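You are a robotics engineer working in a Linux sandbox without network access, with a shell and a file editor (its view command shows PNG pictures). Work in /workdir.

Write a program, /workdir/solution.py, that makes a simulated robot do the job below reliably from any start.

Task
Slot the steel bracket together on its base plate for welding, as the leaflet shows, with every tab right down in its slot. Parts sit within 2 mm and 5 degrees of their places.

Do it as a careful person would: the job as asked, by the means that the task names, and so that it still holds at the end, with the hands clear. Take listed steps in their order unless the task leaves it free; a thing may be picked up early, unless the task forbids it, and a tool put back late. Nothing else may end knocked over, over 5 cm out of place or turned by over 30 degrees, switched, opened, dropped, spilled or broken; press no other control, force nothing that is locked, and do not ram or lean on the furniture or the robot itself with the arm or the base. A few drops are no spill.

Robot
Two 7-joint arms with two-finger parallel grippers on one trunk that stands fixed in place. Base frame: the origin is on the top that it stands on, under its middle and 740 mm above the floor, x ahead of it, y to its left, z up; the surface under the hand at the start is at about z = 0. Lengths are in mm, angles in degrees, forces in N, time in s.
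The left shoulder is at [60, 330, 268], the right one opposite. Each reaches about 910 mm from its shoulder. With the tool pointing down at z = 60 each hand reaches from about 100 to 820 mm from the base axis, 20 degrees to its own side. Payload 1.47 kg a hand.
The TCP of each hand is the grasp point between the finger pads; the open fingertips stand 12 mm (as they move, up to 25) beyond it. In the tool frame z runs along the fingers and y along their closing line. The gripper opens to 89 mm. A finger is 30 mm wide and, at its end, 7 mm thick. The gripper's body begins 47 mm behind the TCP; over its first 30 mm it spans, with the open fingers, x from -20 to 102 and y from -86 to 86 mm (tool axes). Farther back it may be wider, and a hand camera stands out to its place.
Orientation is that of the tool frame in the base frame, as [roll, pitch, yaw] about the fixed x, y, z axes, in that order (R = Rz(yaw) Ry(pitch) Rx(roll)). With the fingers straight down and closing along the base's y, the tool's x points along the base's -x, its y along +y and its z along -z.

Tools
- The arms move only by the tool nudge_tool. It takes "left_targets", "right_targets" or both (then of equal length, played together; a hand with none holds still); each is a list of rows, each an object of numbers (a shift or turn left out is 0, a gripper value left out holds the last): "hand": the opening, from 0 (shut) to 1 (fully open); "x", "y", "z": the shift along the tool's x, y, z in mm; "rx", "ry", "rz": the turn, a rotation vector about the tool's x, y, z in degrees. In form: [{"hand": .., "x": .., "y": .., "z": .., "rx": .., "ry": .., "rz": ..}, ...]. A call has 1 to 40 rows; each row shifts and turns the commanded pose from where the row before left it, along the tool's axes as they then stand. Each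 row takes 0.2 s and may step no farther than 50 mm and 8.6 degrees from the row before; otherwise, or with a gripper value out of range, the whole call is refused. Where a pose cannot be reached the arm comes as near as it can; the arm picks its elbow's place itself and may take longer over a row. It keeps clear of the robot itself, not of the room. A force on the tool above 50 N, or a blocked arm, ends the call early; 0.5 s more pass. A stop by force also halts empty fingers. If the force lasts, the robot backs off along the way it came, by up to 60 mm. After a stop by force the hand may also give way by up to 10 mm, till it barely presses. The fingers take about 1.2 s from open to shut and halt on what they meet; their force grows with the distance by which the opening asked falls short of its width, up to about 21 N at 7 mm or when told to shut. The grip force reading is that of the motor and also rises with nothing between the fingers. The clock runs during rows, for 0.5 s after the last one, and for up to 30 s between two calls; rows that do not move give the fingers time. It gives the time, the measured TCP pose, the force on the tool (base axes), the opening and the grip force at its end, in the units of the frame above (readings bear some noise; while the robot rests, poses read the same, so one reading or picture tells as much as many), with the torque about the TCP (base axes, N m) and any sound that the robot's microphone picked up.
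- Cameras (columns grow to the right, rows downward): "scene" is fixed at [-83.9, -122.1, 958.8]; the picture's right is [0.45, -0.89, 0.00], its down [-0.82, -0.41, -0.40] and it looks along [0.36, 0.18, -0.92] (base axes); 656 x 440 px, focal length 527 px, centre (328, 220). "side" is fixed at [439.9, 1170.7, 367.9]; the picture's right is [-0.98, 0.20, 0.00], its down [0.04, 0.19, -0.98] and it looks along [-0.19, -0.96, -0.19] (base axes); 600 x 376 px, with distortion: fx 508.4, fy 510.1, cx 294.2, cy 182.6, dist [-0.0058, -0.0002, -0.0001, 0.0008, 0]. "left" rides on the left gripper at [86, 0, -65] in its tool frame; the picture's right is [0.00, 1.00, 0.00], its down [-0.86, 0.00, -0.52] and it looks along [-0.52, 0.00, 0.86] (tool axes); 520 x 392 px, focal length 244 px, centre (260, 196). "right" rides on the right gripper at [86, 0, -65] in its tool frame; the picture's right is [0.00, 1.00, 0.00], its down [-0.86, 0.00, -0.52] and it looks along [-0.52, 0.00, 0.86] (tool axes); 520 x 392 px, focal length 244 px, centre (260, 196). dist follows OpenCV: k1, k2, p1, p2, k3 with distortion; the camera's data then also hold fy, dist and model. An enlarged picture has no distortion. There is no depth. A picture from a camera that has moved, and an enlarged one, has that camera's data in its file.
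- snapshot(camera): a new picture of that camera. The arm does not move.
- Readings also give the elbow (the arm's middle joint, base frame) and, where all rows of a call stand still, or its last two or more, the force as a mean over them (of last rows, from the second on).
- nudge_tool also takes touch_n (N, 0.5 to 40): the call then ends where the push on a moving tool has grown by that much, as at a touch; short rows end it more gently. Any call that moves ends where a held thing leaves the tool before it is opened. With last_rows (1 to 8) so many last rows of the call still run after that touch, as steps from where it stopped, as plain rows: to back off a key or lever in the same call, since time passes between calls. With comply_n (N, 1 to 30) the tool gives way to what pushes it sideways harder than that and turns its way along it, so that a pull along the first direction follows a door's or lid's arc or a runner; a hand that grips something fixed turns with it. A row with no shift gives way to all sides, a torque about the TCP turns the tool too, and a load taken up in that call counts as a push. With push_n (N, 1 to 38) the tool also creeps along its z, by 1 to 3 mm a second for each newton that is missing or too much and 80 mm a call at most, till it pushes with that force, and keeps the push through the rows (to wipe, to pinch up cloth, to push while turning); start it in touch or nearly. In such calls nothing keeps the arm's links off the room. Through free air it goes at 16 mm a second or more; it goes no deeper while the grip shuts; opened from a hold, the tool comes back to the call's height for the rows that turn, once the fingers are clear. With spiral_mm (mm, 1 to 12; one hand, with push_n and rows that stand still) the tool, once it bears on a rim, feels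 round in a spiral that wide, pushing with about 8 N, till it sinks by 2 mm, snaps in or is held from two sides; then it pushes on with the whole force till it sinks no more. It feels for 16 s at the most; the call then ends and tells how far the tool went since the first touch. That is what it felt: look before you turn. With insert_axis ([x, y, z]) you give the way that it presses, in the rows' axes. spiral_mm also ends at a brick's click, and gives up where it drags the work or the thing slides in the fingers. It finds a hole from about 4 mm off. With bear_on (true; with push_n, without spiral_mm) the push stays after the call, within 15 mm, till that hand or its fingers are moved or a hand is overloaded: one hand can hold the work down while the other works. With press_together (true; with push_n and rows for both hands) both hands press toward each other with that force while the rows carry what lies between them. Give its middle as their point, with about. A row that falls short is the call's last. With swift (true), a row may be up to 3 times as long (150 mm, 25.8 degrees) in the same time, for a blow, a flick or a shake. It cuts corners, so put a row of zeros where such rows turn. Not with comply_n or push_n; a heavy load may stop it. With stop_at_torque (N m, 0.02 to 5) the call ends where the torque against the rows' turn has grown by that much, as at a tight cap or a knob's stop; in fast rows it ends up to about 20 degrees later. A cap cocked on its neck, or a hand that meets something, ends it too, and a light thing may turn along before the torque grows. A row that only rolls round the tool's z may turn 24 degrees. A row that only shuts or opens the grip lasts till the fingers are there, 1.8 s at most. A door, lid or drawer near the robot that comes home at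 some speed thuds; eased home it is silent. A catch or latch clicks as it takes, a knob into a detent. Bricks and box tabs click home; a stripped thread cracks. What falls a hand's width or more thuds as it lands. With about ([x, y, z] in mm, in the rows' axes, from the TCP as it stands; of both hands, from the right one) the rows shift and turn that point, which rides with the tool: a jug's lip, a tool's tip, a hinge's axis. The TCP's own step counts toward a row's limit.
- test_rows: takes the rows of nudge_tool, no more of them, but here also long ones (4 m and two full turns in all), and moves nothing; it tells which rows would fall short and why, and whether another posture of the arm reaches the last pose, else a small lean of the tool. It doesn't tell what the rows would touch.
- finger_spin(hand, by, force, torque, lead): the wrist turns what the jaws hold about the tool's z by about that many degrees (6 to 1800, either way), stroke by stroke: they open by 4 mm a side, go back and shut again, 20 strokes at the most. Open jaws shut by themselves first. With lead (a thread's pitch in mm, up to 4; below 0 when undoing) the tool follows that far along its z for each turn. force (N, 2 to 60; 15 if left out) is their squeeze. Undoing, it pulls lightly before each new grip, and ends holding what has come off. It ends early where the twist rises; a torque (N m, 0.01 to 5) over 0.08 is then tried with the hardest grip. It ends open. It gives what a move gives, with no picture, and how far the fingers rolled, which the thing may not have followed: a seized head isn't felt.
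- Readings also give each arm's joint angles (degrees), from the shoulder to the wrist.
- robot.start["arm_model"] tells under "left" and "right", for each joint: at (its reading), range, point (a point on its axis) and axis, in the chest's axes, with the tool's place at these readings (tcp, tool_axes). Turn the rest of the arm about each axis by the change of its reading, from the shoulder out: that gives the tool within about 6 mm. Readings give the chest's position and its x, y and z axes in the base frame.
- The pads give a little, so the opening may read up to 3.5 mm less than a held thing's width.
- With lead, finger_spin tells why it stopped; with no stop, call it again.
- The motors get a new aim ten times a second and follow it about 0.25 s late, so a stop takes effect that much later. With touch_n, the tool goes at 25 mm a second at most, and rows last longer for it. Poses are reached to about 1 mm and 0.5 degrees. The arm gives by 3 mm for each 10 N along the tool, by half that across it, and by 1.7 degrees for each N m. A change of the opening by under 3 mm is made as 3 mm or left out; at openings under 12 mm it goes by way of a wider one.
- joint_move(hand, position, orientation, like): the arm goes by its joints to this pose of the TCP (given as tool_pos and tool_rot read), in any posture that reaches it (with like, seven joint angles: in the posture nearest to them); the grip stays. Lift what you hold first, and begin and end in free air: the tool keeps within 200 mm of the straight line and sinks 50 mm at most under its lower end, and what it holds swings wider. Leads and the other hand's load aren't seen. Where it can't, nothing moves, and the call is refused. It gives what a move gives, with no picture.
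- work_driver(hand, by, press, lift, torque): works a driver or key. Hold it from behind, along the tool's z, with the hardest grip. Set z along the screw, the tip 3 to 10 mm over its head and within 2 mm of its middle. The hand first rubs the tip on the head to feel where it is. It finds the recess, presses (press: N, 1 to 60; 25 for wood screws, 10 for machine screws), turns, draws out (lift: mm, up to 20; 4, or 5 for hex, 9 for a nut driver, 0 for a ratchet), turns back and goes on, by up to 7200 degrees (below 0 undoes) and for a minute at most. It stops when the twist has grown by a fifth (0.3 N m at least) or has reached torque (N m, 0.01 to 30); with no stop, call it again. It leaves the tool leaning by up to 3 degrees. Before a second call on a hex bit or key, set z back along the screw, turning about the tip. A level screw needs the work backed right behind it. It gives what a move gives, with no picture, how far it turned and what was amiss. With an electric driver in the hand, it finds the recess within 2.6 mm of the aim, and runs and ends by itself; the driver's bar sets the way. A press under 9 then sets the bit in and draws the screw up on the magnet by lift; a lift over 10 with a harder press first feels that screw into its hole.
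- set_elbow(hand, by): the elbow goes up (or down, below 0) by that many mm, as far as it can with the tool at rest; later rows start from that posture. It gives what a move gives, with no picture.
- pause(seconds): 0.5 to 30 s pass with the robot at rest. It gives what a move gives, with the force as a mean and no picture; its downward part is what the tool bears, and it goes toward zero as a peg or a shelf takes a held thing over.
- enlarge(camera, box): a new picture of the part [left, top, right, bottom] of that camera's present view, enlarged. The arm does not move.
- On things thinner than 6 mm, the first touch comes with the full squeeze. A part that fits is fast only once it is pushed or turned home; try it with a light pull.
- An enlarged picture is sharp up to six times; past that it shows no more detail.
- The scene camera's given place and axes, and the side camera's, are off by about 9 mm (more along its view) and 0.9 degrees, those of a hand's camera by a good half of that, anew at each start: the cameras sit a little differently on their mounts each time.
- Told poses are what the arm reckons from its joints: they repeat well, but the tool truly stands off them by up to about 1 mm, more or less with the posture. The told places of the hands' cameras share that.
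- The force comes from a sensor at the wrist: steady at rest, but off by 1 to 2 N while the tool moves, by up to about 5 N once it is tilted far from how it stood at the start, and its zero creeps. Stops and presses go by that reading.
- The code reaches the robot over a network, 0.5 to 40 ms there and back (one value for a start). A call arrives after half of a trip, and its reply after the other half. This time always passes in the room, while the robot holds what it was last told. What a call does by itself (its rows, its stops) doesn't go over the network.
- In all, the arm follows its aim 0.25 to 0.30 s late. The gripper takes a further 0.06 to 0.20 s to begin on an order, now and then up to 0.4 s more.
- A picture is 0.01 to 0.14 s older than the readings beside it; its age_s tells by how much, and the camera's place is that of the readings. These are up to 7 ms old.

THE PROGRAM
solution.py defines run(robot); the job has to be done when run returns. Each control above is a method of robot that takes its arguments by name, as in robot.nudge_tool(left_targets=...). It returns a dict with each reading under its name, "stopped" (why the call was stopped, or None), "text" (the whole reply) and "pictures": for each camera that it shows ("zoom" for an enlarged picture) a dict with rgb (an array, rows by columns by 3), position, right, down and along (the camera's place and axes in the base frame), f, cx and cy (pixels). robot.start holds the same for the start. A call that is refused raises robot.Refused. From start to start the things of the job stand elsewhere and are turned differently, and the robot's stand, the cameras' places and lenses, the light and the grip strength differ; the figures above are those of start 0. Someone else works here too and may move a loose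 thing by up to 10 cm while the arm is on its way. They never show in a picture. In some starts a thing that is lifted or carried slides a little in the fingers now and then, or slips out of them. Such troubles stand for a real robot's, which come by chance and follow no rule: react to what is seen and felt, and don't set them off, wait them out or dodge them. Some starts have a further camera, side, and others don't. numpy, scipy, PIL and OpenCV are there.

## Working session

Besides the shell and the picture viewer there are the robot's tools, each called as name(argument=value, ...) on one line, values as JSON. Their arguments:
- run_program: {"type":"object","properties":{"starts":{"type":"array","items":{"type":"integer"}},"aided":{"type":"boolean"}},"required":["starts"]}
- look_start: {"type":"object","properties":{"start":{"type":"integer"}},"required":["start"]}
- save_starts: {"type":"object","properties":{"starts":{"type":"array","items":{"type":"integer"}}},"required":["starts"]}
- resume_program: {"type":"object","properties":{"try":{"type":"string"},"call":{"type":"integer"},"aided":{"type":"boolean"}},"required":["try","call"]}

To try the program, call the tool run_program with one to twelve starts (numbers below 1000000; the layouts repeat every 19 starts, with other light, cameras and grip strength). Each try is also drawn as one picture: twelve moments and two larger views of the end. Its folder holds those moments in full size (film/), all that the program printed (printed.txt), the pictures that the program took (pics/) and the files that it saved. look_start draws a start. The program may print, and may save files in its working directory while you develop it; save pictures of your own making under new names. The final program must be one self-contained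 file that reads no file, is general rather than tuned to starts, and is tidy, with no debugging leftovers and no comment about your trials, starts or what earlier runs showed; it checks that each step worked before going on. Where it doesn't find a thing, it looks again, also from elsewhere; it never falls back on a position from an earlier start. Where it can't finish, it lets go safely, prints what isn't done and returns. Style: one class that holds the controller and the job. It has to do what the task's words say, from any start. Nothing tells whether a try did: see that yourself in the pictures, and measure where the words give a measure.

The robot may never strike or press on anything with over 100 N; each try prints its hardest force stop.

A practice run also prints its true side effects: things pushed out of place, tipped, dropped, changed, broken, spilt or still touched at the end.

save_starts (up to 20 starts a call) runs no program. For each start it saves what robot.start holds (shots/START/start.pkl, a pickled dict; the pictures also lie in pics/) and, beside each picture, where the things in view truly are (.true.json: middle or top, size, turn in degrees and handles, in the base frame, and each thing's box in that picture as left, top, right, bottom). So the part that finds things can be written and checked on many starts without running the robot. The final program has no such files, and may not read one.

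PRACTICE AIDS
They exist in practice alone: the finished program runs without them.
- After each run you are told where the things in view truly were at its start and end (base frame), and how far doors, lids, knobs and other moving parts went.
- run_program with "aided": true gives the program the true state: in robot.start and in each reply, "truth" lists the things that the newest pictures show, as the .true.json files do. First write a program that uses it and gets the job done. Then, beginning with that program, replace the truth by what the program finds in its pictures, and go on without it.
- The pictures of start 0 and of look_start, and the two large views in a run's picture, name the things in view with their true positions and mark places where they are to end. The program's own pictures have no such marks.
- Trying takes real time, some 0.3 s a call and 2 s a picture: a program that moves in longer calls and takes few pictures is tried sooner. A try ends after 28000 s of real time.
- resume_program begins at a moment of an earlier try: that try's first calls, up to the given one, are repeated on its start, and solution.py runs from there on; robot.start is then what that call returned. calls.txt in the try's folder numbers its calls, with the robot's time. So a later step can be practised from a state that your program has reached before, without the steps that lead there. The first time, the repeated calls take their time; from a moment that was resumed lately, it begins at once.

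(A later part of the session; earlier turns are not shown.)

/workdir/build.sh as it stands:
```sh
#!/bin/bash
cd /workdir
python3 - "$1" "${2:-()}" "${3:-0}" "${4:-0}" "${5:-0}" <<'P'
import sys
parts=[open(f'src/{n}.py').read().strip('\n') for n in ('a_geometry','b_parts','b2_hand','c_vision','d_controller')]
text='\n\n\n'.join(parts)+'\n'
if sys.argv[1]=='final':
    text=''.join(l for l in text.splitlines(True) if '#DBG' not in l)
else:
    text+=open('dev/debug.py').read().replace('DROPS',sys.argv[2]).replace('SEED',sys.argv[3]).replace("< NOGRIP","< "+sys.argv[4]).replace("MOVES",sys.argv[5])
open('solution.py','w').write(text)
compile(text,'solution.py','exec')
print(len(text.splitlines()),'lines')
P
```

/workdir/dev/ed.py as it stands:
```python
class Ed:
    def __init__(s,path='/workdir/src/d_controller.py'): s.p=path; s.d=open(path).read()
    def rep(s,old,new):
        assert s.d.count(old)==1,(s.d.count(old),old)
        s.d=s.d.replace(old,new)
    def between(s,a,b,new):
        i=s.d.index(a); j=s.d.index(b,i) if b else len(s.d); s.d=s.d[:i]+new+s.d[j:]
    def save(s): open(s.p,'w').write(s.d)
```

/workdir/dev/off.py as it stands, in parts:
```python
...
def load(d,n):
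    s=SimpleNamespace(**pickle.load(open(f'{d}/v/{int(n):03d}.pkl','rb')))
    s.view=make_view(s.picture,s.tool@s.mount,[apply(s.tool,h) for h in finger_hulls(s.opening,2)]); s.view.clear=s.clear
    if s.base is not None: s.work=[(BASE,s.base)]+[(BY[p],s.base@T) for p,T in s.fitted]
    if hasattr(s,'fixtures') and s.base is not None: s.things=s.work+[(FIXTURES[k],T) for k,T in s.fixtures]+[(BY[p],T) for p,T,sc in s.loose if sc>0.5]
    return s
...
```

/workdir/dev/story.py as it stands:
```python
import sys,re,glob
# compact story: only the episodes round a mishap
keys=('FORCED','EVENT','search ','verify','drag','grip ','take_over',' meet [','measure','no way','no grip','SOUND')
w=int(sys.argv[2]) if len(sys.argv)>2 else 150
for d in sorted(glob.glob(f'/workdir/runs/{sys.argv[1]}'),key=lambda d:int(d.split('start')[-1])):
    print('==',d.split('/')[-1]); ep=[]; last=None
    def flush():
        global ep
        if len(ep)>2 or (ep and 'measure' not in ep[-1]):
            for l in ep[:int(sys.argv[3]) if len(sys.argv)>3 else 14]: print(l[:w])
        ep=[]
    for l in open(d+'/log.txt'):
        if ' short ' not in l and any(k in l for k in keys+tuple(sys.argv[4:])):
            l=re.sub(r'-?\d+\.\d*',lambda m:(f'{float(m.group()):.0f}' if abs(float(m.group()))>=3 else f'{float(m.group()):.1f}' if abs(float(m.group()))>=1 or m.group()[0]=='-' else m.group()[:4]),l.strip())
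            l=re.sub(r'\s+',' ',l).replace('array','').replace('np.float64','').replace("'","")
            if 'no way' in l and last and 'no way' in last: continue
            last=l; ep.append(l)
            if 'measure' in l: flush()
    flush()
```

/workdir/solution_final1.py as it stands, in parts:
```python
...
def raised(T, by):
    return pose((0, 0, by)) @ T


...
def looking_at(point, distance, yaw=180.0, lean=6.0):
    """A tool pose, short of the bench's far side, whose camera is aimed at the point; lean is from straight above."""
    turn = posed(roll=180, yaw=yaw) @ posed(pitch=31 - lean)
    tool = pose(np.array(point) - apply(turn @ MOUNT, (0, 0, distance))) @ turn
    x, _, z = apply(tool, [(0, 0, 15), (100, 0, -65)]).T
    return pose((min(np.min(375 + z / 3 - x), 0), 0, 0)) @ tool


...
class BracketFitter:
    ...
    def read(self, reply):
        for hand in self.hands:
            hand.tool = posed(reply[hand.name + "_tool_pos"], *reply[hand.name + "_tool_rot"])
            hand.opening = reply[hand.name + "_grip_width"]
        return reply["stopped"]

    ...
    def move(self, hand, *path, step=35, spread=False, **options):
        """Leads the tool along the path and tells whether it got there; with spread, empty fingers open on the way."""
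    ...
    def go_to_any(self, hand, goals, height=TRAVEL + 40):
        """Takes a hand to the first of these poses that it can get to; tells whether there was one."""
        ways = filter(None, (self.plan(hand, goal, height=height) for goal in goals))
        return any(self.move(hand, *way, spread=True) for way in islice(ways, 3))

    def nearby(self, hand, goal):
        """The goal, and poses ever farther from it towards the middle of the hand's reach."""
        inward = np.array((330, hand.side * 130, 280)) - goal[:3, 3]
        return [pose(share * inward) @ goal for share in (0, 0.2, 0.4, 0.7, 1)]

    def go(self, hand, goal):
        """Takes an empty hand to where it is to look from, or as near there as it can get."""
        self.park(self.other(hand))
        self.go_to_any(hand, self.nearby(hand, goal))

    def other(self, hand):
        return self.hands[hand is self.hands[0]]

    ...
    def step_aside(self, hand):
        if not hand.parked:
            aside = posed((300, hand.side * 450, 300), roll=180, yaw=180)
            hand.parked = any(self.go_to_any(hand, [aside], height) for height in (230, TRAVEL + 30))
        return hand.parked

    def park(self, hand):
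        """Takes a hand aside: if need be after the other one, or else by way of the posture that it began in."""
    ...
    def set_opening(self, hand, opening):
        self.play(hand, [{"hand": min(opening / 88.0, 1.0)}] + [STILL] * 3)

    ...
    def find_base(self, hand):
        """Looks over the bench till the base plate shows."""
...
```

```bash
cd /workdir && sed -i 's/^    flush()$/    flush()/' dev/story.py; python3 - <<'E'
import re
keys=('FORCED','EVENT','search ','verify','drag','grip ','take_over',' meet [','measure','no way','no grip','SOUND','sight','place failed','joint_move','bumped','confirm')
n=0;last=''
for l in open('/workdir/runs/029_start26/log.txt'):
    if ' short ' not in l and any(k in l for k in keys):
        l=re.sub(r'-?\d+\.\d*',lambda m:(f'{float(m.group()):.0f}' if abs(float(m.group()))>=3 else f'{float(m.group()):.1f}' if abs(float(m.group()))>=1 or m.group()[0]=='-' else m.group()[:4]),l.strip())
        l=re.sub(r'\s+',' ',l).replace('array','').replace('np.float64','').replace("'","")
        if 'no way' in l and 'no way' in last: continue
        last=l
        n+=1
        if n<75: print(l[:170])
print(n)
E
```

```text
11 no way left [ 236 92 148 180 -3 -125 ]
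74 confirm 12 long web 0.68 [261 271 15 0. 0. -0.1] (6, ([0.57, 6, 0.55]), -0.1, 0)
74 grip left [301 271 70 180 0. 180] tips [40 -0.0 31] 6 24 True cost 2.2 beyond 3
79 confirm 13 long web 0.64 [261 271 15 0. 0. -0.1] (6, ([0.72, 6, 0.55]), -0.1, 0)
84 confirm 14 long web 0.72 [260 271 15 0. 0. -0.1] (6, ([0.5 , 6, 0.55]), -0.1, 0)
89 place failed [ 300 270 162 -180 -0.2 180]
106 place failed [ 299 450 300 180 0. -180]
184 search 18 3 long web 0.63 [ 258 261 31 -107 -1.2 179] [260 271 15 ] (6, ([-4, 5, 2.0]), -0.5, 106)
203 verify 21 3 long web 0.86 [ 260 261 29 -106 -0.0 179] [257 236 24] (5, ([-1.7, 6, -0.5 ]), -0.4, 106)
203 no grip 2
217 drag left [268 237 47 180 -20 180 ] [ 38 -65 0. ]
250 search 25 3 long web 0.88 [292 251 25 103 4 -20] [260 261 15 ] (5, ([-2.9, 5, -1.3]), 0.3, 103)
269 verify 28 3 long web 0.46 [ 299 250 26 -104 -5 160] [283 228 20] (5, ([ 5, 3, -0.9 ]), 0.2, 103)
279 search 25 5 long web 0.60 [ 292 252 24 -102 -4 160] [260 261 15 ] (6, ([-2.7, 5, -2.0]), 0.3, 103)
303 verify 33 3 long web 0.65 [298 251 26 103 5 -20] [283 228 19] (5, ([ 2.8, 5, -0.6]), 0.3, 103)
303 grip left [308 211 38 166 -19 164] tips [17 1.1 30 ] 60 72 False cost 8 beyond 2
315 confirm 36 long web 0.93 [297 251 28 104 5 -20] (5, ([2.4, 5 , 0.97]), 0.3, 103)
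321 confirm 37 long web 0.91 [298 251 28 104 5 -20] (5, ([2.8, 5, 0.68]), 0.3, 103)
337 meet [ 239 18 162 -44 9 -169] giver [ 257 16 200 -135 -2.4 180] taker [ 217 -26 198 -136 -9 11] taking [ 24 -0.0 56 180 0. 180 ]
339 take_over 38 long web 0.28 [-8 26 -2.0 0.9 -1.8 46] (2, ([-0.2, 0.68, -2.3]), 0.4, 45)
363 meet [ 239 18 162 -27 36 -129] giver [ 243 29 219 -136 -1.4 179] taker [ 229 -41 192 -153 -36 51] taking [ 24 -0.0 63 180 0. 180 ]
366 take_over 40 long web 0.36 [-10 25 -4 1.7 -1.4 46] (4, ([ 0.26, 3 , -3 ]), -0.0, 45)
393 no way left [314 281 268 180 28 75 ]
393 place failed [264 94 171 180 0.2 123]
435 no way left [313 281 268 180 28 75 ]
435 place failed [263 93 168 180 0.1 123 ]
495 search 47 3 long web 0.67 [ 276 -450 9 -0.1 0.06 -0.5] [ 273 -449 15 ] (0, ([-0.1, -0.7, 0.43]), 0.5, 0)
518 verify 50 3 long web 0.73 [ 276 -450 9 0.01 -0.1 179 ] [ 276 -450 34] (0, ([ 0.13, -0.6, 0.42]), 0.4, 0)
518 grip right [ 276 -450 67 -180 -0.1 179 ] tips [ 0. 0. 34] 6 24 True cost 0.33 beyond 0
530 confirm 53 long web 0.80 [ 276 -449 9 0.03 0.04 179] (0, ([ 0.18, -0.4 , 0.44]), 0.5, 0)
535 confirm 54 long web 0.84 [ 276 -449 9 0.1 0.07 179] (0, ([-0.0, -0.2 , 0.4 ]), 0.5, 0)
565 no way left [346 282 268 180 28 60 ]
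565 place failed [ 249 114 164 -180 0.1 123]
608 no way left [348 282 268 180 28 60 ]
608 place failed [ 251 114 164 -180 -0.1 123]
687 search 60 3 long web 0.65 [ 276 -454 8 -0.1 0.11 0.22] [ 276 -449 15 ] (0, ([-0.2, -1.0, 0.08]), 0.2, 0)
713 verify 63 3 long web 0.66 [ 276 -454 9 -0.0 0.11 0.14] [ 276 -454 34] (1, ([-0.3, -0.9, 0.74]), 0.1, 0)
713 grip right [ 276 -454 68 -180 -0.1 -180] tips [ 0. 0. 34] 6 24 True cost 0.33 beyond 0
722 confirm 66 long web 0.80 [ 276 -454 9 -0.1 -0.1 0.11] (0, ([ 0.05, -0.6, 0.28]), 0.1, 0)
727 confirm 67 long web 0.85 [ 276 -454 8 -0.1 -0.1 0.07] (0, ([ 0.12, -0.4, 0.1 ]), 0.1, 0)
757 no way left [348 282 268 180 28 60 ]
757 place failed [ 251 114 162 -180 0.3 123]
800 no way left [346 282 268 180 28 60 ]
800 place failed [250 114 163 180 0.1 123]
879 search 73 3 long web 0.65 [ 275 -458 8 -0.1 0.06 -0.7] [ 276 -453 15 ] (0, ([-0.3, -0.4, 0.08]), 0.3, 0)
901 verify 76 3 long web 0.71 [ 275 -458 8 -0.0 0. -0.6] [ 275 -458 34] (0, ([-0.3 , -0.3, -0.0]), 0.4, 0)
901 grip right [ 275 -458 67 -180 -0.0 179] tips [ 0. 0. 34] 6 24 True cost 0.33 beyond 0
912 confirm 79 long web 0.81 [ 275 -458 8 -0.1 -0.0 -0.7] (0, ([-0.1, -0.1, 0.1 ]), 0.3, 0)
917 confirm 80 long web 0.83 [ 275 -458 9 -0.0 -0.1 -0.7] (0, ([-0.2, 0.07, 0.29]), 0.3, 0)
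945 SOUND heard thud
945 play right 32 {touch_n: 5} [ 252 60 162 -180 0. 128] [-0.3 -0.4 -0.4] 0.00 E [ 82 -292 562] [ 83 -2.0 -19 130 -0.0 52 -64] stopped in row 27 (right hand): the held th
946 EVENT (long web, [252, 46, 44], 130, 0) (cross rib, [260, -65, 44], 0.0, 0)
964 search 82 3 long web 0.54 [252 53 23 0.21 1.5 -50] [251 60 15 ] (7, ([0.55, 6, 4]), -0.2, 0)
981 verify 85 3 long web 0.63 [255 51 19 -0.0 -0.0 -50] [253 52 48] (5, ([3, 5, 0.37]), -0.4, 0)
981 grip left [ 255 51 77 -180 0.02 130] tips [ 0. 0. 34] 6 24 True cost 0.89 beyond 0
991 confirm 88 long web 0.35 [256 51 18 -0.1 -0.0 -50] (6, ([ 4, 5, -0.7]), -0.5, 0)
995 confirm 89 long web 0.39 [256 51 18 0.11 -0.1 -50] (6, ([ 4, 5, -0.4]), -0.4, 0)
1018 sight 90 long web held 0.30 [-1.0 -0.1 2.6 -0.0 0.64 -0.0] (2, ([0.37, 1.2, 1.7]), -0.4, 0) 2 [0.15, 0.33]
1028 place failed [252 116 77 180 -0.5 123]
1085 sight 95 long web held 0.62 [-3 -0.0 0.48 0.2 -0.1 0.09] (1, ([-0.8, 1.3, -1.0]), -0.1, 0) 2 [0.07, 0.74]
1090 sight 97 long web held 0.45 [-6 -1.4 -4 -0.1 0.66 0.92] (6, ([-3 , 2.7, -5 ]), 0.7, 0) 2 [0.05, 0.58]
1126 measure [99, 100] long web 0.24 [ 1.3 -0.9 4 -0.7 -1.2 0.75] (5, ([-4, 2.2 , -4]), 1.5, 0)
1157 search 102 3 long web 0.29 [245 98 16 -0.0 -0.2 122] [244 105 15 ] (6, ([-2.6, -6, -1.8 ]), -0.1, 0)
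1176 search 102 5 long web 0.23 [249 113 8 -0.5 -0.7 123] [244 105 15 ] (13, ([ 1.0, 9, -10]), 1.1, 0)
1232 confirm 112 long web 0.63 [249 110 15 0. 0. 122] (7, ([ 1.2, 6, -3]), -0.0, 0)
1232 grip left [249 110 73 180 0. -58] tips [ 0. 0. 34] 6 24 True cost 1.0 beyond 0
1240 confirm 113 long web 0.08 [249 110 15 0. 0. 123] (7, ([ 1.2 , 6, -3]), 0.6, 0)
1262 search 115 3 long web 0.34 [242 105 18 0.13 -0.3 122] [249 110 15 ] (5, ([-6, 1.3, 0.01]), 0.1, 0)
1284 verify 118 3 long web 0.36 [246 98 15 0.44 0.84 -58] [242 105 44] (7, ([-1.9, -6, -3]), -0.4, 0)
1303 search 115 5 long web 0.20 [249 99 18 -2.6 -0.4 121] [249 110 15 ] (5, ([ 0.28, -5, 0.03]), -0.8, 0)
1355 confirm 128 long web 0.63 [249 110 15 0. 0. 122] (7, ([ 1.2, 6, -3]), -0.1, 0)
1355 grip left [249 110 73 180 0. -58] tips [ 0. 0. 34] 6 24 True cost 1.0 beyond 0
1363 confirm 129 long web 0.08 [250 110 15 0. 0. 122 ] (6, ([ 1.8, 6, -3]), 0.5, 0)
1384 search 131 3 long web 0.33 [245 98 14 -0.5 -0.4 122] [249 110 15 ] (7, ([-2.7, -6, -4 ]), -0.0, 0)
103
```

```bash
cd /workdir && sed -n 1,62p runs/029_start26/log.txt | cut -c1-230 | grep -v "short" | head -50; grep -c "" runs/029_start26/log.txt; sed -n 1,62p runs/029_start26/log.txt | grep short | cut -c1-260 | head
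```

```text
4    play right 17 {} [ 300.4 -449.5  299.8  180.     0.   180. ] [-0.14 -0.31  0.14] 88.90 E [-119. -448.  474.] [  26.  -54.  -33.  139.  -26.   90. -175.] None
8    play left 14 {} [ 294.9   40.6  243.4 -179.9  -25.1  179.7] [-0.3  -1.51  0.36] 88.90 E [ -4.  73. 404.] [-65. -66.  68. 112.  57. 124. 174.] None
8 search_base 1 0.73 [251.94 114.78   6.79  -0.18   0.14 122.7 ]
11    play left 8 {} [ 277.2  115.1  148.2 -179.9  -25.1 -179.8] [-0.03 -0.99 -0.01] 88.90 E [-36.  87. 411.] [-57. -64.  74. 134.  55. 107. 167.] None
11 search_base 2 0.87 [251.18 114.63   6.56  -0.26   0.04 122.71]
11    no way left [ 235.68   91.56  147.81  180.     -3.   -125.  ]
11 search_base 3 0.88 [251.18 114.7    6.56  -0.3    0.06 122.71]
11    no way left [243.27 138.59 148.39 180.   -25.   -70.  ]
11 search_base 4 0.88 [251.18 114.69   6.55  -0.27   0.04 122.7 ]
11 calibrate left [ -0.01   0.37  -3.52   0.26  -0.11  -0.01 250.09 114.2  122.71] res 0.59
20    play left 16 {} [ 299.2  449.8  300.9  179.7    0.  -180. ] [-0.07  0.44  0.34] 88.90 E [ 22. 131. 486.] [-72. -52.  30. 139.  23.  88. 127.] None
25    play right 21 {} [275.8 113.3 148.4 180.  -25.  180. ] [0.28 0.49 0.04] 88.90 E [ 135. -201.  525.] [  63.   20.   -9.  105.   24.   72. -137.] None
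25 search_base 5 0.92 [247.27 107.52  15.74   0.19  -0.6  123.03]
30    play right 14 {} [233.8 137.1 147.9 179.8  -3.  125.3] [0.08 0.01 0.02] 88.90 E [  89. -234.  548.] [ 78.  10. -10. 120.   5.  49. -60.] None
30 search_base 6 0.88 [247.27 111.98  14.31  -0.37  -0.57 123.18]
35    play right 14 {} [240.9  90.6 148.3 179.9 -25.   69.8] [0.   0.06 0.36] 88.90 E [  69. -317.  565.] [ 72.  -7.  -5. 150.   3.  12.  -6.] None
35 search_base 7 0.92 [251.43 110.78  15.71  -0.72   0.04 123.05]
35 calibrate right [  1.87   0.4    6.16  -0.54  -0.43  -0.04 250.44 107.76 123.03] res 1.03
41    play right 18 {} [ 285.5 -120.4  233.1 -179.7  -25.4  179.8] [ 0.39 -0.06  0.24] 88.90 E [ 112. -429.  544.] [  95.  -26.  -55.  130.   -3.   84. -132.] None
43    play right 9 {} [ 284.4 -279.6  232.4  180.   -24.9  179.8] [ 0.2  -0.33  0.25] 88.90 E [  48. -531.  488.] [  75.  -48.  -52.  138.  -20.   97. -138.] None
46    play right 10 {} [ 300.8 -450.2  299.9  179.8    0.  -179.7] [ 0.23 -0.37  0.16] 88.90 E [ -70. -569.  389.] [  54.  -74.  -41.  136.  -41.  107. -155.] None
49    play left 14 {} [ 285.4  119.7  233.4 -179.6  -24.7  179.8] [-0.25 -1.41  0.3 ] 88.90 E [-24.  92. 425.] [-60. -62.  64. 125.  47. 117. 166.] None
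52    play left 9 {} [ 284.9  280.6  233.8  179.8  -25.  -179.9] [-0.23 -0.72  0.36] 88.90 E [  9. 102. 453.] [-67. -57.  56. 136.  30. 107. 147.] None
52 spot rack 0.71(-) 0.24(-) 0.40(-)
52 spot rack 0.58(-)
52 spot block 0.27(-) 0.27(-) 0.24(-)
52 spot long web 0.52(6) 0.01(366) 0.01(376) 0.06(370) -0.02(375) 0.00(364)
52 spot cross rib 0.53(6) 0.53(0) 0.19(190) 0.13(182) 0.10(175) 0.09(190)
52 spot end plate 0.55(6) 0.10(204) 0.05(225) 0.08(211) -0.04(178) 0.15(201)
52 spot top plate 0.63(0) 0.29(260) 0.28(18) 0.26(265) 0.24(18)
52 spot round boss 0.88(1) 0.21(132) 0.25(495)
74    play left 6 {} [ 279.9  230.1  202.8  179.8  -25.  -179.9] [-0.26 -1.37  0.24] 88.90 E [-14.  95. 436.] [-62. -60.  61. 138.  38. 107. 153.] None
74 confirm 12 long web 0.68 [260.57 271.21  14.8    0.     0.    -0.06] (6, array([0.57, 6.21, 0.55]), -0.1, 0)
74    ways 422
74 grip left [300.57 271.17  70.47 180.     0.   179.94] tips [40. -0. 31.] 6 24 True cost 2.23 beyond 3
76    play left 8 {} [ 300.9  271.4  125.  -179.9    0.  -180. ] [-0.1  -0.05 -0.13] 88.90 E [-87.  94. 375.] [-49. -74.  61. 163.  58.  83. 146.] None
1153
11       short left [ 235.68   91.56  147.81  180.     -3.   -125.  ] left hand would fall short: row 4, 5, 6, 7, 8, 9, 10, 11 (row 4: the arm would meet the robot's body; short by 5.0 mm and 6.0 degrees; another posture
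11       short left [ 235.68   91.56  147.81  180.     -3.   -125.  ] left hand would fall short: row 4, 5, 6, 7, 8, 9, 10, 11, 12, 13 (row 4: the arm would meet the robot's body; short by 0.0 mm and 4.0 degrees; another
11       short left [ 254.55   99.25  174.25  180.     -3.   -125.  ] left hand would fall short: row 4, 5, 6, 7, 8, 9, 10, 11 (row 4: the arm would meet the robot's body; short by 4.0 mm and 6.0 degrees; another posture
11       short left [ 254.55   99.25  174.25  180.     -3.   -125.  ] left hand would fall short: row 4, 5, 6, 7, 8, 9, 10, 11, 12, 13 (row 4: the arm would meet the robot's body; short by 0.0 mm and 4.0 degrees; another
11       short left [ 273.41  106.93  200.69  180.     -3.   -125.  ] left hand would fall short: row 4, 5, 6, 7, 8, 9, 10, 11 (row 4: the arm would meet the robot's body; short by 5.0 mm and 6.0 degrees; another posture
11       short left [ 273.41  106.93  200.69  180.     -3.   -125.  ] left hand would fall short: row 4, 5, 6, 7, 8, 9, 10, 11, 12, 13 (row 4: the arm would meet the robot's body; short by 0.0 mm and 4.0 degrees; another
11       short left [ 301.7   118.47  240.34  180.     -3.   -125.  ] left hand would fall short: row 4, 5, 6, 7, 8, 9, 10, 11 (row 4: the arm would meet the robot's body; short by 10.0 mm and 6.0 degrees; another postur
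11       short left [ 301.7   118.47  240.34  180.     -3.   -125.  ] left hand would fall short: row 4, 5, 6, 7, 8, 9, 10, 11, 12, 13 (row 4: the arm would meet the robot's body; short by 0.0 mm and 4.0 degrees; another
11       short left [ 330.  130.  280.  180.   -3. -125.] left hand would fall short: row 4, 5, 6, 7, 8, 9, 10, 11 (row 4: the arm would meet the robot's body; short by 14.0 mm and 6.0 degrees; another postur
11       short left [ 330.  130.  280.  180.   -3. -125.] left hand would fall short: row 4, 5, 6, 7, 8, 9, 10, 11, 12, 13 (row 4: the arm would meet the robot's body; short by 0.0 mm and 4.0 degrees; another
```

```bash
cd /workdir && python3 - <<'E'
import pickle,glob,numpy as np
np.set_printoptions(precision=0,suppress=True,linewidth=200)
for p in sorted(glob.glob('shots/*/start.pkl'),key=lambda p:int(p.split('/')[1])):
    s=pickle.load(open(p,'rb'))
    print(p.split('/')[1],np.array(s['left_joint angles']),np.array(s['left_elbow']),np.array(s['left_tool_pos']),'|',np.array(s['right_joint angles']),np.array(s['right_elbow']))
m=s['arm_model']
for side in ('left','right'):
    print(side,[j['range'] for j in m[side]['joints']] if 'joints' in m[side] else m[side])
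E
```

```text
0 [  62.  -27.  -24.  123.  -11.   83. -138.] [ 35. 421. 550.] [362. 148. 335.] | [  80.  -30.  -51.  129.  -24.   73. -138.] [  81. -454.  538.]
1 [  69.  -37.  -30.  127.  -17.   86. -134.] [ 35. 469. 530.] [346. 183. 335.] | [  35.  -11.    4.  112.    1.   79. -141.] [  55. -329.  566.]
2 [  33.  -33.  -17.  129.   -9.   84. -160.] [-32. 408. 540.] [372. 276. 332.] | [  28.   -5.    2.  116.    0.   68. -150.] [  83. -316.  564.]
3 [  72.  -23.  -60.  125.  -22.   69. -157.] [ 75. 432. 547.] [475. 297. 242.] | [  38.  -11.    1.  113.    0.   78. -141.] [  56. -332.  566.]
4 [  33.  -11.    6.  112.    1.   79. -142.] [ 53. 328. 566.] [386.  62. 331.] | [  71.  -50.  -41.  131.  -30.   90. -138.] [  28. -528.  488.]
5 [  64.  -43.  -36.  126.  -24.   91. -144.] [ 14. 497. 510.] [370. 278. 341.] | [  46.  -15.   -8.  114.   -2.   82. -141.] [  47. -354.  564.]
6 [  71.  -48.  -42.  132.  -30.   88. -139.] [ 30. 524. 492.] [372. 275. 298.] | [  84.  -17.  -52.  123.  -14.   68. -142.] [  95. -388.  558.]
7 [  37.  -24.  -17.  132.   -7.   71. -156.] [ 13. 385. 557.] [405. 223. 270.] | [  29.   -5.    0.  118.    0.   67. -151.] [  81. -318.  565.]
8 [  39.  -16.  -15.  126.   -4.   69. -154.] [ 44. 360. 564.] [427. 178. 266.] | [  81.  -31.  -48.  122.  -23.   81. -138.] [  80. -456.  537.]
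9 [  74.  -35.  -54.  126.  -29.   78. -148.] [ 60. 481. 525.] [442. 289. 272.] | [  50.  -16.  -12.  120.   -3.   75. -141.] [  47. -361.  564.]
10 [  36.  -28.  -18.  134.   -9.   72. -157.] [ -4. 397. 551.] [393. 244. 273.] | [  32.   -6.   -3.  117.   -0.   69. -150.] [  81. -320.  565.]
11 [  54.  -27.  -42.  130.  -19.   72. -158.] [ 31. 431. 546.] [435. 298. 264.] | [  -1.   13.   30.   96.   -7.   72. -149.] [ 170. -305.  543.]
12 [  39.  -16.  -15.  124.   -4.   72. -154.] [ 42. 362. 563.] [427. 179. 285.] | [  81.  -30.  -50.  127.  -23.   74. -139.] [  81. -450.  540.]
13 [  38.  -21.  -16.  128.   -6.   72. -156.] [ 21. 378. 559.] [412. 210. 281.] | [  82.  -27.  -50.  125.  -22.   74. -139.] [  85. -440.  544.]
14 [  62.  -26.  -23.  121.  -10.   83. -138.] [ 36. 417. 552.] [364. 145. 341.] | [  83.  -22.  -51.  122.  -18.   73. -141.] [  91. -412.  553.]
15 [  38.  -17.  -15.  128.   -5.   69. -154.] [ 39. 364. 563.] [423. 187. 265.] | [  56.  -10.  -26.  118.   -5.   71. -149.] [  76. -348.  565.]
16 [  71.  -24.  -42.  123.  -16.   76. -144.] [ 67. 419. 552.] [425. 186. 294.] | [  82.  -28.  -49.  121.  -21.   78. -139.] [  84. -439.  544.]
17 [  81.  -47.  -45.  126.  -32.   91. -134.] [ 68. 524. 494.] [388. 253. 321.] | [  30.   -5.    0.  113.    0.   72. -150.] [  83. -317.  565.]
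18 [  59.  -19.  -20.  124.   -7.   74. -139.] [ 50. 381. 561.] [376. 107. 292.] | [  61.  -26.  -23.  123.  -10.   81. -138.] [  37. -415.  552.]
left {'at': [58.59, -19.03, -20.21, 124.31, -6.7, 73.78, -138.8], 'range': [[-175.0, 175.0], [-116.0, 118.0], [-175.0, 175.0], [-3.0, 181.0], [-175.0, 175.0], [-95.0, 178.0], [-175.0, 175.0]], 'point': [[60.0, 330.0, 0.0], [60.0, 330.0, 0.0], [10.2, 411.5, 277.0], [50.0, 381.2, 293.1], [319.2, 156.9, 271.0], [319.2, 156.9, 271.0], [376.2, 106.7, 173.9]], 'axis': [[0.0, 0.0, -1.0], [0.8535, 0.5211, 0.0], [0.1699, -0.2783, -0.9453], [0.6307, 0.7678, -0.1127], [-0.7212, 0.6336, 0.2801], [0.6598, 0.7514, -0.0007], [0.0012, 0.0, 1.0]], 'slides': [False, False, False, False, False, False, False], 'tcp': [376.0, 106.7, 24.2], 'tool_axes': [[-1.0, 0.0015, 0.0012], [0.0015, 1.0, 0.0], [-0.0012, 0.0, -1.0]]}
right {'at': [61.14, -26.19, -23.39, 123.31, -10.19, 81.14, -138.42], 'range': [[-175.0, 175.0], [-116.0, 118.0], [-175.0, 175.0], [-3.0, 181.0], [-175.0, 175.0], [-95.0, 178.0], [-175.0, 175.0]], 'point': [[60.0, -330.0, 0.0], [60.0, -330.0, 0.0], [-2.4, -443.2, 263.0], [36.7, -415.4, 284.2], [308.0, -193.6, 306.7], [308.0, -193.6, 306.7], [364.9, -143.2, 209.7]], 'axis': [[0.0, 0.0, 1.0], [-0.8758, 0.4827, 0.0], [-0.213, -0.3865, 0.8974], [-0.6319, 0.755, 0.1751], [0.7397, 0.655, -0.1543], [-0.6629, 0.7487, 0.0004], [-0.0004, 0.0001, -1.0]], 'slides': [False, False, False, False, False, False, False], 'tcp': [364.8, -143.2, 59.9], 'tool_axes': [[-1.0, 0.0011, 0.0004], [0.0011, 1.0, 0.0001], [-0.0004, 0.0001, -1.0]]}
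```

save_starts(starts=[26,1000,1001,1002,1003,1004,1005,1006,1007,1008,1009,1010,1011,1012,1013,1014,1015,1016,1017,1018])

```text
shots/26: start.pkl, pics/000_scene.true.json, pics/000_right.true.json, pics/000_left.true.json, pics/000_side.true.json
shots/1000: start.pkl, pics/000_scene.true.json, pics/000_right.true.json, pics/000_left.true.json, pics/000_side.true.json
shots/1001: start.pkl, pics/000_scene.true.json, pics/000_right.true.json, pics/000_left.true.json, pics/000_side.true.json
shots/1002: start.pkl, pics/000_scene.true.json, pics/000_right.true.json, pics/000_left.true.json, pics/000_side.true.json
shots/1003: start.pkl, pics/000_scene.true.json, pics/000_right.true.json, pics/000_left.true.json, pics/000_side.true.json
shots/1004: start.pkl, pics/000_scene.true.json, pics/000_right.true.json, pics/000_left.true.json, pics/000_side.true.json
shots/1005: start.pkl, pics/000_scene.true.json, pics/000_right.true.json, pics/000_left.true.json, pics/000_side.true.json
shots/1006: start.pkl, pics/000_scene.true.json, pics/000_right.true.json, pics/000_left.true.json, pics/000_side.true.json
shots/1007: start.pkl, pics/000_scene.true.json, pics/000_right.true.json, pics/000_left.true.json, pics/000_side.true.json
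shots/1008: start.pkl, pics/000_scene.true.json, pics/000_right.true.json, pics/000_left.true.json, pics/000_side.true.json
shots/1009: start.pkl, pics/000_scene.true.json, pics/000_right.true.json, pics/000_left.true.json, pics/000_side.true.json
shots/1010: start.pkl, pics/000_scene.true.json, pics/000_right.true.json, pics/000_left.true.json, pics/000_side.true.json
shots/1011: start.pkl, pics/000_scene.true.json, pics/000_right.true.json, pics/000_left.true.json, pics/000_side.true.json
shots/1012: start.pkl, pics/000_scene.true.json, pics/000_right.true.json, pics/000_left.true.json, pics/000_side.true.json
shots/1013: start.pkl, pics/000_scene.true.json, pics/000_right.true.json, pics/000_left.true.json, pics/000_side.true.json
shots/1014: start.pkl, pics/000_scene.true.json, pics/000_right.true.json, pics/000_left.true.json, pics/000_side.true.json
shots/1015: start.pkl, pics/000_scene.true.json, pics/000_right.true.json, pics/000_left.true.json, pics/000_side.true.json
shots/1016: start.pkl, pics/000_scene.true.json, pics/000_right.true.json, pics/000_left.true.json, pics/000_side.true.json
shots/1017: start.pkl, pics/000_scene.true.json, pics/000_right.true.json, pics/000_left.true.json, pics/000_side.true.json
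shots/1018: start.pkl, pics/000_scene.true.json, pics/000_right.true.json, pics/000_left.true.json, pics/000_side.true.json
```

```bash
cd /workdir && python3 - <<'E'
import pickle,glob,numpy as np
np.set_printoptions(precision=0,suppress=True,linewidth=200)
for p in sorted(glob.glob('shots/*/start.pkl'),key=lambda p:int(p.split('/')[1])):
    n=int(p.split('/')[1])
    if n<20: continue
    s=pickle.load(open(p,'rb'))
    f=lambda k:' '.join(f'{v:.0f}' for v in s[k])
    print(n,n%19,f('left_joint angles'),'E',f('left_elbow'),'T',f('left_tool_pos'),'|',f('right_joint angles'),'E',f('right_elbow'),'C',f('chest position'))
E
for d in runs/028*; do echo -n "$(basename $d) "; grep -c test_rows $d/calls.txt; done; sed -n 1,3p runs/027_start0/log.txt | cut -c1-200;  grep -h -m2 "play" runs/02[67]_start*/log.txt | grep left | sed 's/.*E \[/E [/' | cut -c1-80
```

```text
26 7 -65 -32 56 131 28 71 156 E 45 193 532 T 446 327 238 | 8 7 24 102 -3 72 -148 E 138 -298 553 C -0 -0 268
1000 12 39 -15 -15 129 -4 65 -154 E 48 357 564 T 428 177 244 | 83 -21 -53 127 -18 67 -141 E 93 -409 553 C 0 0 268
1001 13 111 -48 -83 102 -48 87 -145 E 184 511 469 T 563 320 257 | 50 -17 -12 118 -4 78 -141 E 45 -365 563 C 0 -0 268
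1002 14 62 -27 -24 121 -10 83 -138 E 36 418 551 T 363 146 341 | 61 -35 -24 127 -14 86 -138 E 16 -452 536 C -0 0 268
1003 15 36 -26 -16 127 -7 78 -157 E 3 391 554 T 400 232 310 | 60 -25 -22 121 -9 83 -139 E 36 -410 554 C 0 -0 268
1004 16 50 -18 -12 121 -4 76 -141 E 43 367 563 T 378 102 307 | 91 -35 -65 124 -32 74 -140 E 111 -477 522 C 0 -0 268
1005 17 81 -39 -51 132 -30 77 -135 E 76 494 516 T 406 222 258 | 37 -12 2 113 0 79 -141 E 53 -333 566 C -0 0 268
1006 18 61 -25 -23 122 -10 81 -138 E 40 410 554 T 367 136 331 | 81 -29 -52 130 -24 70 -139 E 84 -448 540 C 0 -0 268
1007 0 40 -15 -14 119 -4 76 -153 E 47 358 564 T 430 170 307 | 81 -31 -48 121 -23 82 -138 E 80 -456 537 C -0 0 268
1008 1 37 -23 -17 130 -7 72 -156 E 15 384 557 T 407 220 277 | 48 -18 -11 119 -4 78 -142 E 39 -369 562 C -0 0 268
1009 2 61 -32 -24 125 -12 85 -138 E 23 441 542 T 352 172 341 | 39 -12 -0 114 -0 78 -141 E 51 -337 565 C 0 0 268
1010 3 82 -44 -46 123 -30 91 -135 E 74 510 504 T 396 241 331 | 44 -13 -6 122 -1 72 -141 E 52 -346 565 C -0 0 268
1011 4 40 -8 1 113 0 75 -139 E 69 322 565 T 390 40 303 | -56 -7 39 113 5 73 162 E 90 -316 564 C 0 -0 268
1012 5 83 -45 -45 122 -30 94 -134 E 73 516 500 T 391 248 342 | 38 -11 2 113 0 78 -141 E 56 -332 566 C -0 -0 268
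1013 6 83 -36 -51 128 -28 78 -136 E 83 477 526 T 414 208 275 | 43 -13 -4 116 -1 77 -141 E 50 -344 565 C 0 -0 268
1014 7 82 -39 -49 126 -28 83 -136 E 78 491 518 T 407 220 299 | 37 -12 1 119 0 73 -141 E 53 -333 566 C 0 0 268
1015 8 40 -13 -14 119 -3 74 -152 E 57 349 565 T 436 154 295 | 83 -16 -52 121 -14 70 -142 E 95 -386 558 C -0 -0 268
1016 9 68 -48 -39 130 -28 91 -141 E 18 520 493 T 365 285 323 | 46 -15 -8 121 -2 74 -141 E 46 -355 564 C -0 0 268
1017 10 72 -32 -43 127 -22 78 -142 E 55 458 537 T 408 218 291 | 50 -17 -12 118 -4 79 -141 E 45 -364 563 C 0 -0 268
1018 11 78 -31 -59 126 -27 73 -149 E 77 463 534 T 457 272 251 | 37 -7 -8 117 -1 70 -150 E 78 -325 565 C -0 -0 268
028_start24 110
028_start25 53
028_start26 2293
028_start27 95
028_start28 62
028_start29 100
028_start30 53
028_start31 68
028_start32 89
028_start33 73
3    play right 13 {} [ 299.8 -450.4  299.8  180.     0.   180. ] [-0.25 -0.42 -0.04] 88.70 E [ -85. -549.  408.] [  49.  -70.  -41.  136.  -39.  104. -159.] None
6    play left 9 {} [ 294.9   39.9  243.1 -179.8  -24.8  179.8] [ 0.61 -1.   -0.63] 88.70 E [ 90. 318. 564.] [  68.   -5.  -26.  119.   14.   84. -142.] None
6 search_base 1 0.82 [200.69  26.16  13.86  -0.06  -0.06  83.  ]
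E [ 85. 311. 564.] [  48.   -4.   -7.  119.   16.   85. -143.] None
E [ 90. 317. 564.] [  67.   -5.  -26.  119.   14.   85. -142.] None
E [ 95. 322. 564.] [  81.   -5.  -39.  119.   13.   84. -140.] None
E [ 89. 315. 564.] [  62.   -4.  -21.  119.   15.   85. -142.] None
E [ 85. 312. 564.] [  48.   -4.   -7.  119.   16.   85. -143.] None
E [ 95. 322. 564.] [  81.   -5.  -39.  119.   14.   84. -141.] None
E [ 85. 312. 564.] [  48.   -4.   -7.  119.   16.   85. -143.] None
E [102. 331. 563.] [  96.   -7.  -53.  119.   12.   84. -139.] None
E [ 90. 318. 564.] [  68.   -5.  -26.  119.   14.   84. -142.] None
E [ 94. 323. 564.] [  80.   -6.  -38.  119.   13.   84. -141.] None
E [ 86. 311. 564.] [  48.   -4.   -7.  119.   16.   85. -143.] None
E [ 91. 318. 564.] [  70.   -5.  -28.  119.   14.   85. -142.] None
E [ 85. 312. 564.] [  47.   -4.   -6.  119.   16.   85. -143.] None
E [ 85. 312. 564.] [  48.   -4.   -6.  119.   16.   85. -143.] None
E [ 84. 311. 564.] [  46.   -4.   -4.  119.   16.   85. -143.] None
E [ 90. 318. 564.] [  68.   -5.  -27.  119.   14.   84. -142.] None
E [ 84. 312. 564.] [  48.   -4.   -7.  119.   16.   85. -143.] None
E [ 97. 326. 563.] [  87.   -6.  -45.  119.   12.   84. -140.] None
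```

```bash
cd /workdir && python3 - <<'E'
import re,glob,numpy as np
np.set_printoptions(precision=0,suppress=True,linewidth=200)
J=[];odd=[]
for p in glob.glob('runs/02[0-7]*/log.txt'):
    for l in open(p):
        if ' play ' in l:
            a=re.findall(r'\[([^\]]*)\]',l)
            try:
                a=[np.array(x.split(),float) for x in a if ',' not in x]
            except: continue
            t=[x for x in a if len(x)==6]; j=[x for x in a if len(x)==7]
            if t and j and abs(t[0][0]-300)<3 and abs(abs(t[0][1])-450)<3 and abs(t[0][2]-300)<3:
                J.append(j[0]); 
                if np.abs(j[0]-(50,-68,-40,136,-38,102,-160)).max()>35: odd.append((p.split('/')[1],l.split()[0],l.split()[2],j[0]))
J=np.array(J); print(len(J)); 
for q in (0,1,10,50,90,99,100): print(q,np.percentile(J,q,axis=0))
print(len(odd)); 
for o in odd[:15]: print(*o)
E
```

```text
502
0 [-128. -111. -142.  117. -176.  -75. -175.]
1 [-114. -108.  -42.  117. -170.  -72. -170.]
10 [  41.  -92.  -41.  132.  -51.   98. -164.]
50 [  54.  -73.  -40.  136.  -42.  108. -154.]
90 [  78.  -63.  -36.  138.  -35.  128. -135.]
99 [106.  78. 139. 138. -31. 150. -40.]
100 [114. 101. 148. 139. -27. 157. -32.]
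40
027_start0 1011 right [ 114. -111.  -19.  127.  -51.  157. -107.]
026_start9 27 left [  98. -104.  -29.  129.  -53.  144. -122.]
026_start9 139 left [  94. -103.  -30.  130.  -53.  142. -124.]
026_start9 866 left [ -53.  -12.   22.  117. -175.  -75.  -33.]
026_start9 918 left [ -51.  -12.   20.  117. -175.  -74.  -33.]
027_start11 703 left [  89. -100.  -32.  131.  -52.  138. -128.]
027_start11 782 left [ 107. -108.  -23.  128.  -52.  152. -114.]
027_start11 875 left [ 106. -108.  -24.  128.  -52.  151. -115.]
027_start11 942 left [ 106. -108.  -24.  128.  -52.  151. -115.]
026_start22 905 right [  96. -104.  -29.  130.  -52.  143. -123.]
025_start14 893 right [  92. -101.  -32.  130.  -52.  140. -126.]
025_start14 1000 left [-108.   88.  141.  133.  -48.  123. -140.]
027_start19 686 right [ 105. -108.  -24.  129.  -52.  150. -115.]
027_start19 777 right [ 105. -107.  -24.  128.  -52.  150. -115.]
027_start19 840 right [  94. -102.  -31.  130.  -52.  141. -124.]
```

```bash
cd /workdir && cat > /tmp/t3.py <<'E'
import sys; sys.path.insert(0,'dev')
from ed import Ed
e=Ed()
e.rep('''TRAVEL = 105
''','''POSTURE = [60, -78, -38, 135, -43, 112, -150]
TRAVEL = 105
''')
e.rep('''            hand.joints = np.array(reply[hand.name + "_joint angles"])  #DBG
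''','''            hand.joints = np.array(reply[hand.name + "_joint angles"])
''')
e.between('''    def park(self, hand):''','''    def set_opening(''','''    def park(self, hand):
        """Takes a hand aside with the elbow out and the wrist unwound; by its joints if there is no other way."""
        if not (self.step_aside(hand) or self.step_aside(self.other(hand)) and self.step_aside(hand)):
            self.move(hand, raised(hand.tool, max(200 - hand.tool[2, 3], 0)), touch_n=8)
        elif hand.load or np.abs(hand.joints - POSTURE).max() < 70:
            return
        places = [[280, hand.side * out, z] for out in (100, 200, 320, 450) for z in (260, 340)]
        for place in sorted(places, key=lambda place: np.linalg.norm(place - hand.tool[:3, 3])):
            self.log("joint_move", hand.name, hand.tool, hand.joints, place)  #DBG
            with suppress(self.robot.Refused):
                self.read(self.robot.joint_move(hand=hand.name, position=place, orientation=[180, 0, 180],
                                                like=POSTURE))
                self.log("joint_moved", hand.name, hand.tool, hand.joints)  #DBG
                hand.parked = False
                if self.step_aside(hand):
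                    return
        if not hand.parked:
            raise RuntimeError(f"the {hand.name} arm is caught")

''')
e.rep('''        """Takes an empty hand to where it is to look from, or as near there as it can get."""
        self.park(self.other(hand))
        self.go_to_any(hand, self.nearby(hand, goal))
''','''        """Takes an empty hand to where it is to look from, or near there; tells whether it could."""
        self.park(self.other(hand))
        return self.go_to_any(hand, self.nearby(hand, goal))
''')
e.rep('''                self.go(hand, looking_at(self.base[:3, 3], 235, 180 + hand.side * turn, lean))
''','''                if not self.go(hand, looking_at(self.base[:3, 3], 235, 180 + hand.side * turn, lean)):
                    break
''')
e.rep('''                    return
            self.find_base(hand)
        raise RuntimeError(f"the {hand.name} camera''','''                    return
            self.park(hand)
            self.find_base(hand)
        raise RuntimeError(f"the {hand.name} camera''')
e.rep('''        try:
            self.find_base(self.hands[0])
''','''        try:
            for hand in self.hands:
                self.park(hand)
            self.find_base(self.hands[0])
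''')
e.save()
E
python3 /tmp/t3.py && ./build.sh dev; grep -h "calibrate" runs/02[5-7]*/log.txt | awk '{print $NF}' | sort -n | tail -3; for f in runs/02[0-7]*/log.txt; do awk '/calibrate right/{exit} /no way/{print FILENAME, $0}' $f | cut -c1-120; done | head
```

```text
1641 lines
2.08
2.09
2.19
runs/025_start17/log.txt 19    no way left [300. 450. 300. 180.   0. 180.]
runs/025_start17/log.txt 19    no way left [300. 450. 300. 180.   0. 180.]
runs/025_start17/log.txt 19    no way left [300. 450. 300. 180.   0. 180.]
runs/025_start17/log.txt 19    no way left [300. 450. 300. 180.   0. 180.]
```

run_program(starts=[26,1011,1001], aided=true)

```text
start 26: the program ran to its end; ended at 630 s after 328 calls; force stops 0; side effects: none; picture: runs/031_start26/film.png
truly, at the start (base frame, mm): slotted base plate middle [250.0, 108.0, 5.0], turned 123.0 degrees; long web middle [260.0, 265.0, 40.0], turned 0.0 degrees; cross rib middle [260.0, 315.0, 44.0], turned 0.0 degrees; cross rib middle [260.0, -65.0, 44.0], turned 0.0 degrees; end plate middle [260.0, -115.0, 29.0], turned 0.0 degrees; top plate middle [304.0, -204.0, 16.0], turned 1.0 degrees; round boss middle [248.0, -322.0, 15.0], turned 13.0 degrees; leaflet middle [502.0, 153.0, 133.0], turned -86.0 degrees; arc screen middle [780.0, 100.0, 194.0], turned 0.0 degrees; parts bin middle [600.0, 570.0, 35.0], turned -93.0 degrees; parts bin middle [600.0, -370.0, 35.0], turned -87.0 degrees
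truly, at the end (base frame, mm): slotted base plate middle [250.0, 108.0, 5.0], turned 123.0 degrees; long web middle [250.0, 108.0, 35.0], turned 123.0 degrees; cross rib middle [236.0, 129.0, 39.0], turned 33.0 degrees; end plate middle [209.0, 170.0, 24.0], turned 33.0 degrees; cross rib middle [263.0, 87.0, 39.0], turned 33.0 degrees; end plate middle [290.0, 46.0, 24.0], turned 33.0 degrees; top plate middle [249.0, 108.0, 74.0], turned -57.0 degrees; round boss middle [249.0, 109.0, 86.0], turned 17.0 degrees; parts bin middle [600.0, -370.0, 35.0], turned -87.0 degrees; leaflet middle [502.0, 153.0, 133.0], turned -86.0 degrees; parts bin middle [600.0, 570.0, 35.0], turned -93.0 degrees
The bracket is fitted up, every part right down.

start 1011: the program ran to its end; ended at 721 s after 372 calls; force stops 0; side effects: none; picture: runs/031_start1011/film.png
truly, at the start (base frame, mm): slotted base plate middle [280.0, -40.0, 5.0], turned -166.0 degrees; long web middle [210.0, 165.0, 40.0], turned 0.0 degrees; cross rib middle [210.0, 215.0, 44.0], turned 0.0 degrees; end plate middle [210.0, 265.0, 29.0], turned 0.0 degrees; cross rib middle [210.0, -165.0, 44.0], turned 0.0 degrees; end plate middle [210.0, -215.0, 29.0], turned 0.0 degrees; top plate middle [250.0, -300.0, 16.0], turned 0.0 degrees; round boss middle [111.0, -124.0, 15.0], turned 147.0 degrees; leaflet middle [512.0, 17.0, 133.0], turned -88.0 degrees; parts bin middle [550.0, -470.0, 35.0], turned -87.0 degrees; arc screen middle [730.0, 0.0, 194.0], turned 0.0 degrees
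truly, at the end (base frame, mm): slotted base plate middle [280.0, -40.0, 5.0], turned -166.0 degrees; long web middle [280.0, -39.0, 35.0], turned 14.0 degrees; cross rib middle [304.0, -33.0, 39.0], turned 104.0 degrees; end plate middle [352.0, -22.0, 24.0], turned 104.0 degrees; cross rib middle [256.0, -45.0, 39.0], turned -76.0 degrees; end plate middle [208.0, -58.0, 24.0], turned -75.0 degrees; top plate middle [280.0, -39.0, 74.0], turned 15.0 degrees; round boss middle [280.0, -39.0, 86.0], turned -138.0 degrees; parts bin middle [550.0, -470.0, 35.0], turned -87.0 degrees; parts bin middle [550.0, 470.0, 35.0], turned -93.0 degrees
The bracket is fitted up, every part right down.

start 1001: the program ran to its end; ended at 695 s after 428 calls; force stops 0; side effects: none; picture: runs/031_start1001/film.png
truly, at the start (base frame, mm): slotted base plate middle [260.0, 79.0, 5.0], turned -56.0 degrees; long web middle [260.0, 215.0, 40.0], turned 0.0 degrees; cross rib middle [260.0, 265.0, 44.0], turned 0.0 degrees; end plate middle [260.0, 315.0, 29.0], turned 0.0 degrees; cross rib middle [260.0, -115.0, 44.0], turned 0.0 degrees; end plate middle [260.0, -165.0, 29.0], turned 0.0 degrees; top plate middle [300.0, -250.0, 16.0], turned 0.0 degrees; round boss middle [136.0, -180.0, 15.0], turned -166.0 degrees; leaflet middle [533.0, 9.0, 133.0], turned -89.0 degrees; parts bin middle [600.0, 520.0, 35.0], turned -93.0 degrees; arc screen middle [780.0, 50.0, 194.0], turned 0.0 degrees
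truly, at the end (base frame, mm): slotted base plate middle [260.0, 79.0, 5.0], turned -56.0 degrees; long web middle [260.0, 79.0, 35.0], turned 124.0 degrees; cross rib middle [246.0, 100.0, 39.0], turned 34.0 degrees; end plate middle [219.0, 140.0, 24.0], turned 34.0 degrees; cross rib middle [274.0, 58.0, 39.0], turned 34.0 degrees; end plate middle [302.0, 18.0, 24.0], turned 34.0 degrees; top plate middle [260.0, 79.0, 74.0], turned -56.0 degrees; round boss middle [260.0, 79.0, 86.0], turned -100.0 degrees; parts bin middle [600.0, 520.0, 35.0], turned -93.0 degrees; parts bin middle [600.0, -420.0, 35.0], turned -87.0 degrees
The bracket is fitted up, every part right down.
```

```bash
cd /workdir && grep -H -E "joint_move|calibrate|no way" runs/031*/log.txt | cut -c1-220; ./build.sh dev 3 21 0.05 0
```

```text
runs/031_start1001/log.txt:23 calibrate left [  0.87   1.29  -4.98   0.34  -0.62   0.06 259.47  78.9  123.76] res 1.28
runs/031_start1001/log.txt:44 calibrate right [ -2.23  -0.89  -1.86   0.47  -0.09  -0.22 260.27  78.66 123.91] res 0.66
runs/031_start1011/log.txt:6 joint_move right [ 299.8 -449.8  300.   180.     0.   180. ] [-52.3 -45.   17.9 140.3  12.6  83.5 139.1] [280, -450, 260]
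runs/031_start1011/log.txt:13 joint_moved right [ 279.9 -450.3  260.   179.9   -0.1  180. ] [  54.5  -84.   -42.9  143.5  -46.1  110.5 -151. ]
runs/031_start1011/log.txt:31 calibrate left [ -4.13  -4.71  -5.78  -0.28  -0.08   0.12 280.7  -39.58  14.3 ] res 0.96
runs/031_start1011/log.txt:51 calibrate right [ -8.01   2.46   6.31  -0.12  -0.21   0.34 279.89 -39.21  13.96] res 1.33
runs/031_start26/log.txt:3 joint_move left [300.4 450.2 299.6 180.    0.  180. ] [-61.9 -47.4  24.  139.9  17.5  85.2 133.3] [280, 450, 260]
runs/031_start26/log.txt:9 joint_moved left [ 279.9  449.7  260.  -179.8   -0.1  179.8] [  54.4  -83.9  -42.8  143.6  -46.   110.3 -151.2]
runs/031_start26/log.txt:32 calibrate left [ -5.99  -0.39  -3.78   0.18  -0.14  -0.07 249.49 108.01 122.78] res 1.00
runs/031_start26/log.txt:52 calibrate right [  1.7    0.39   6.14  -0.49  -0.38  -0.13 250.3  108.01 123.12] res 1.02
1641 lines
```

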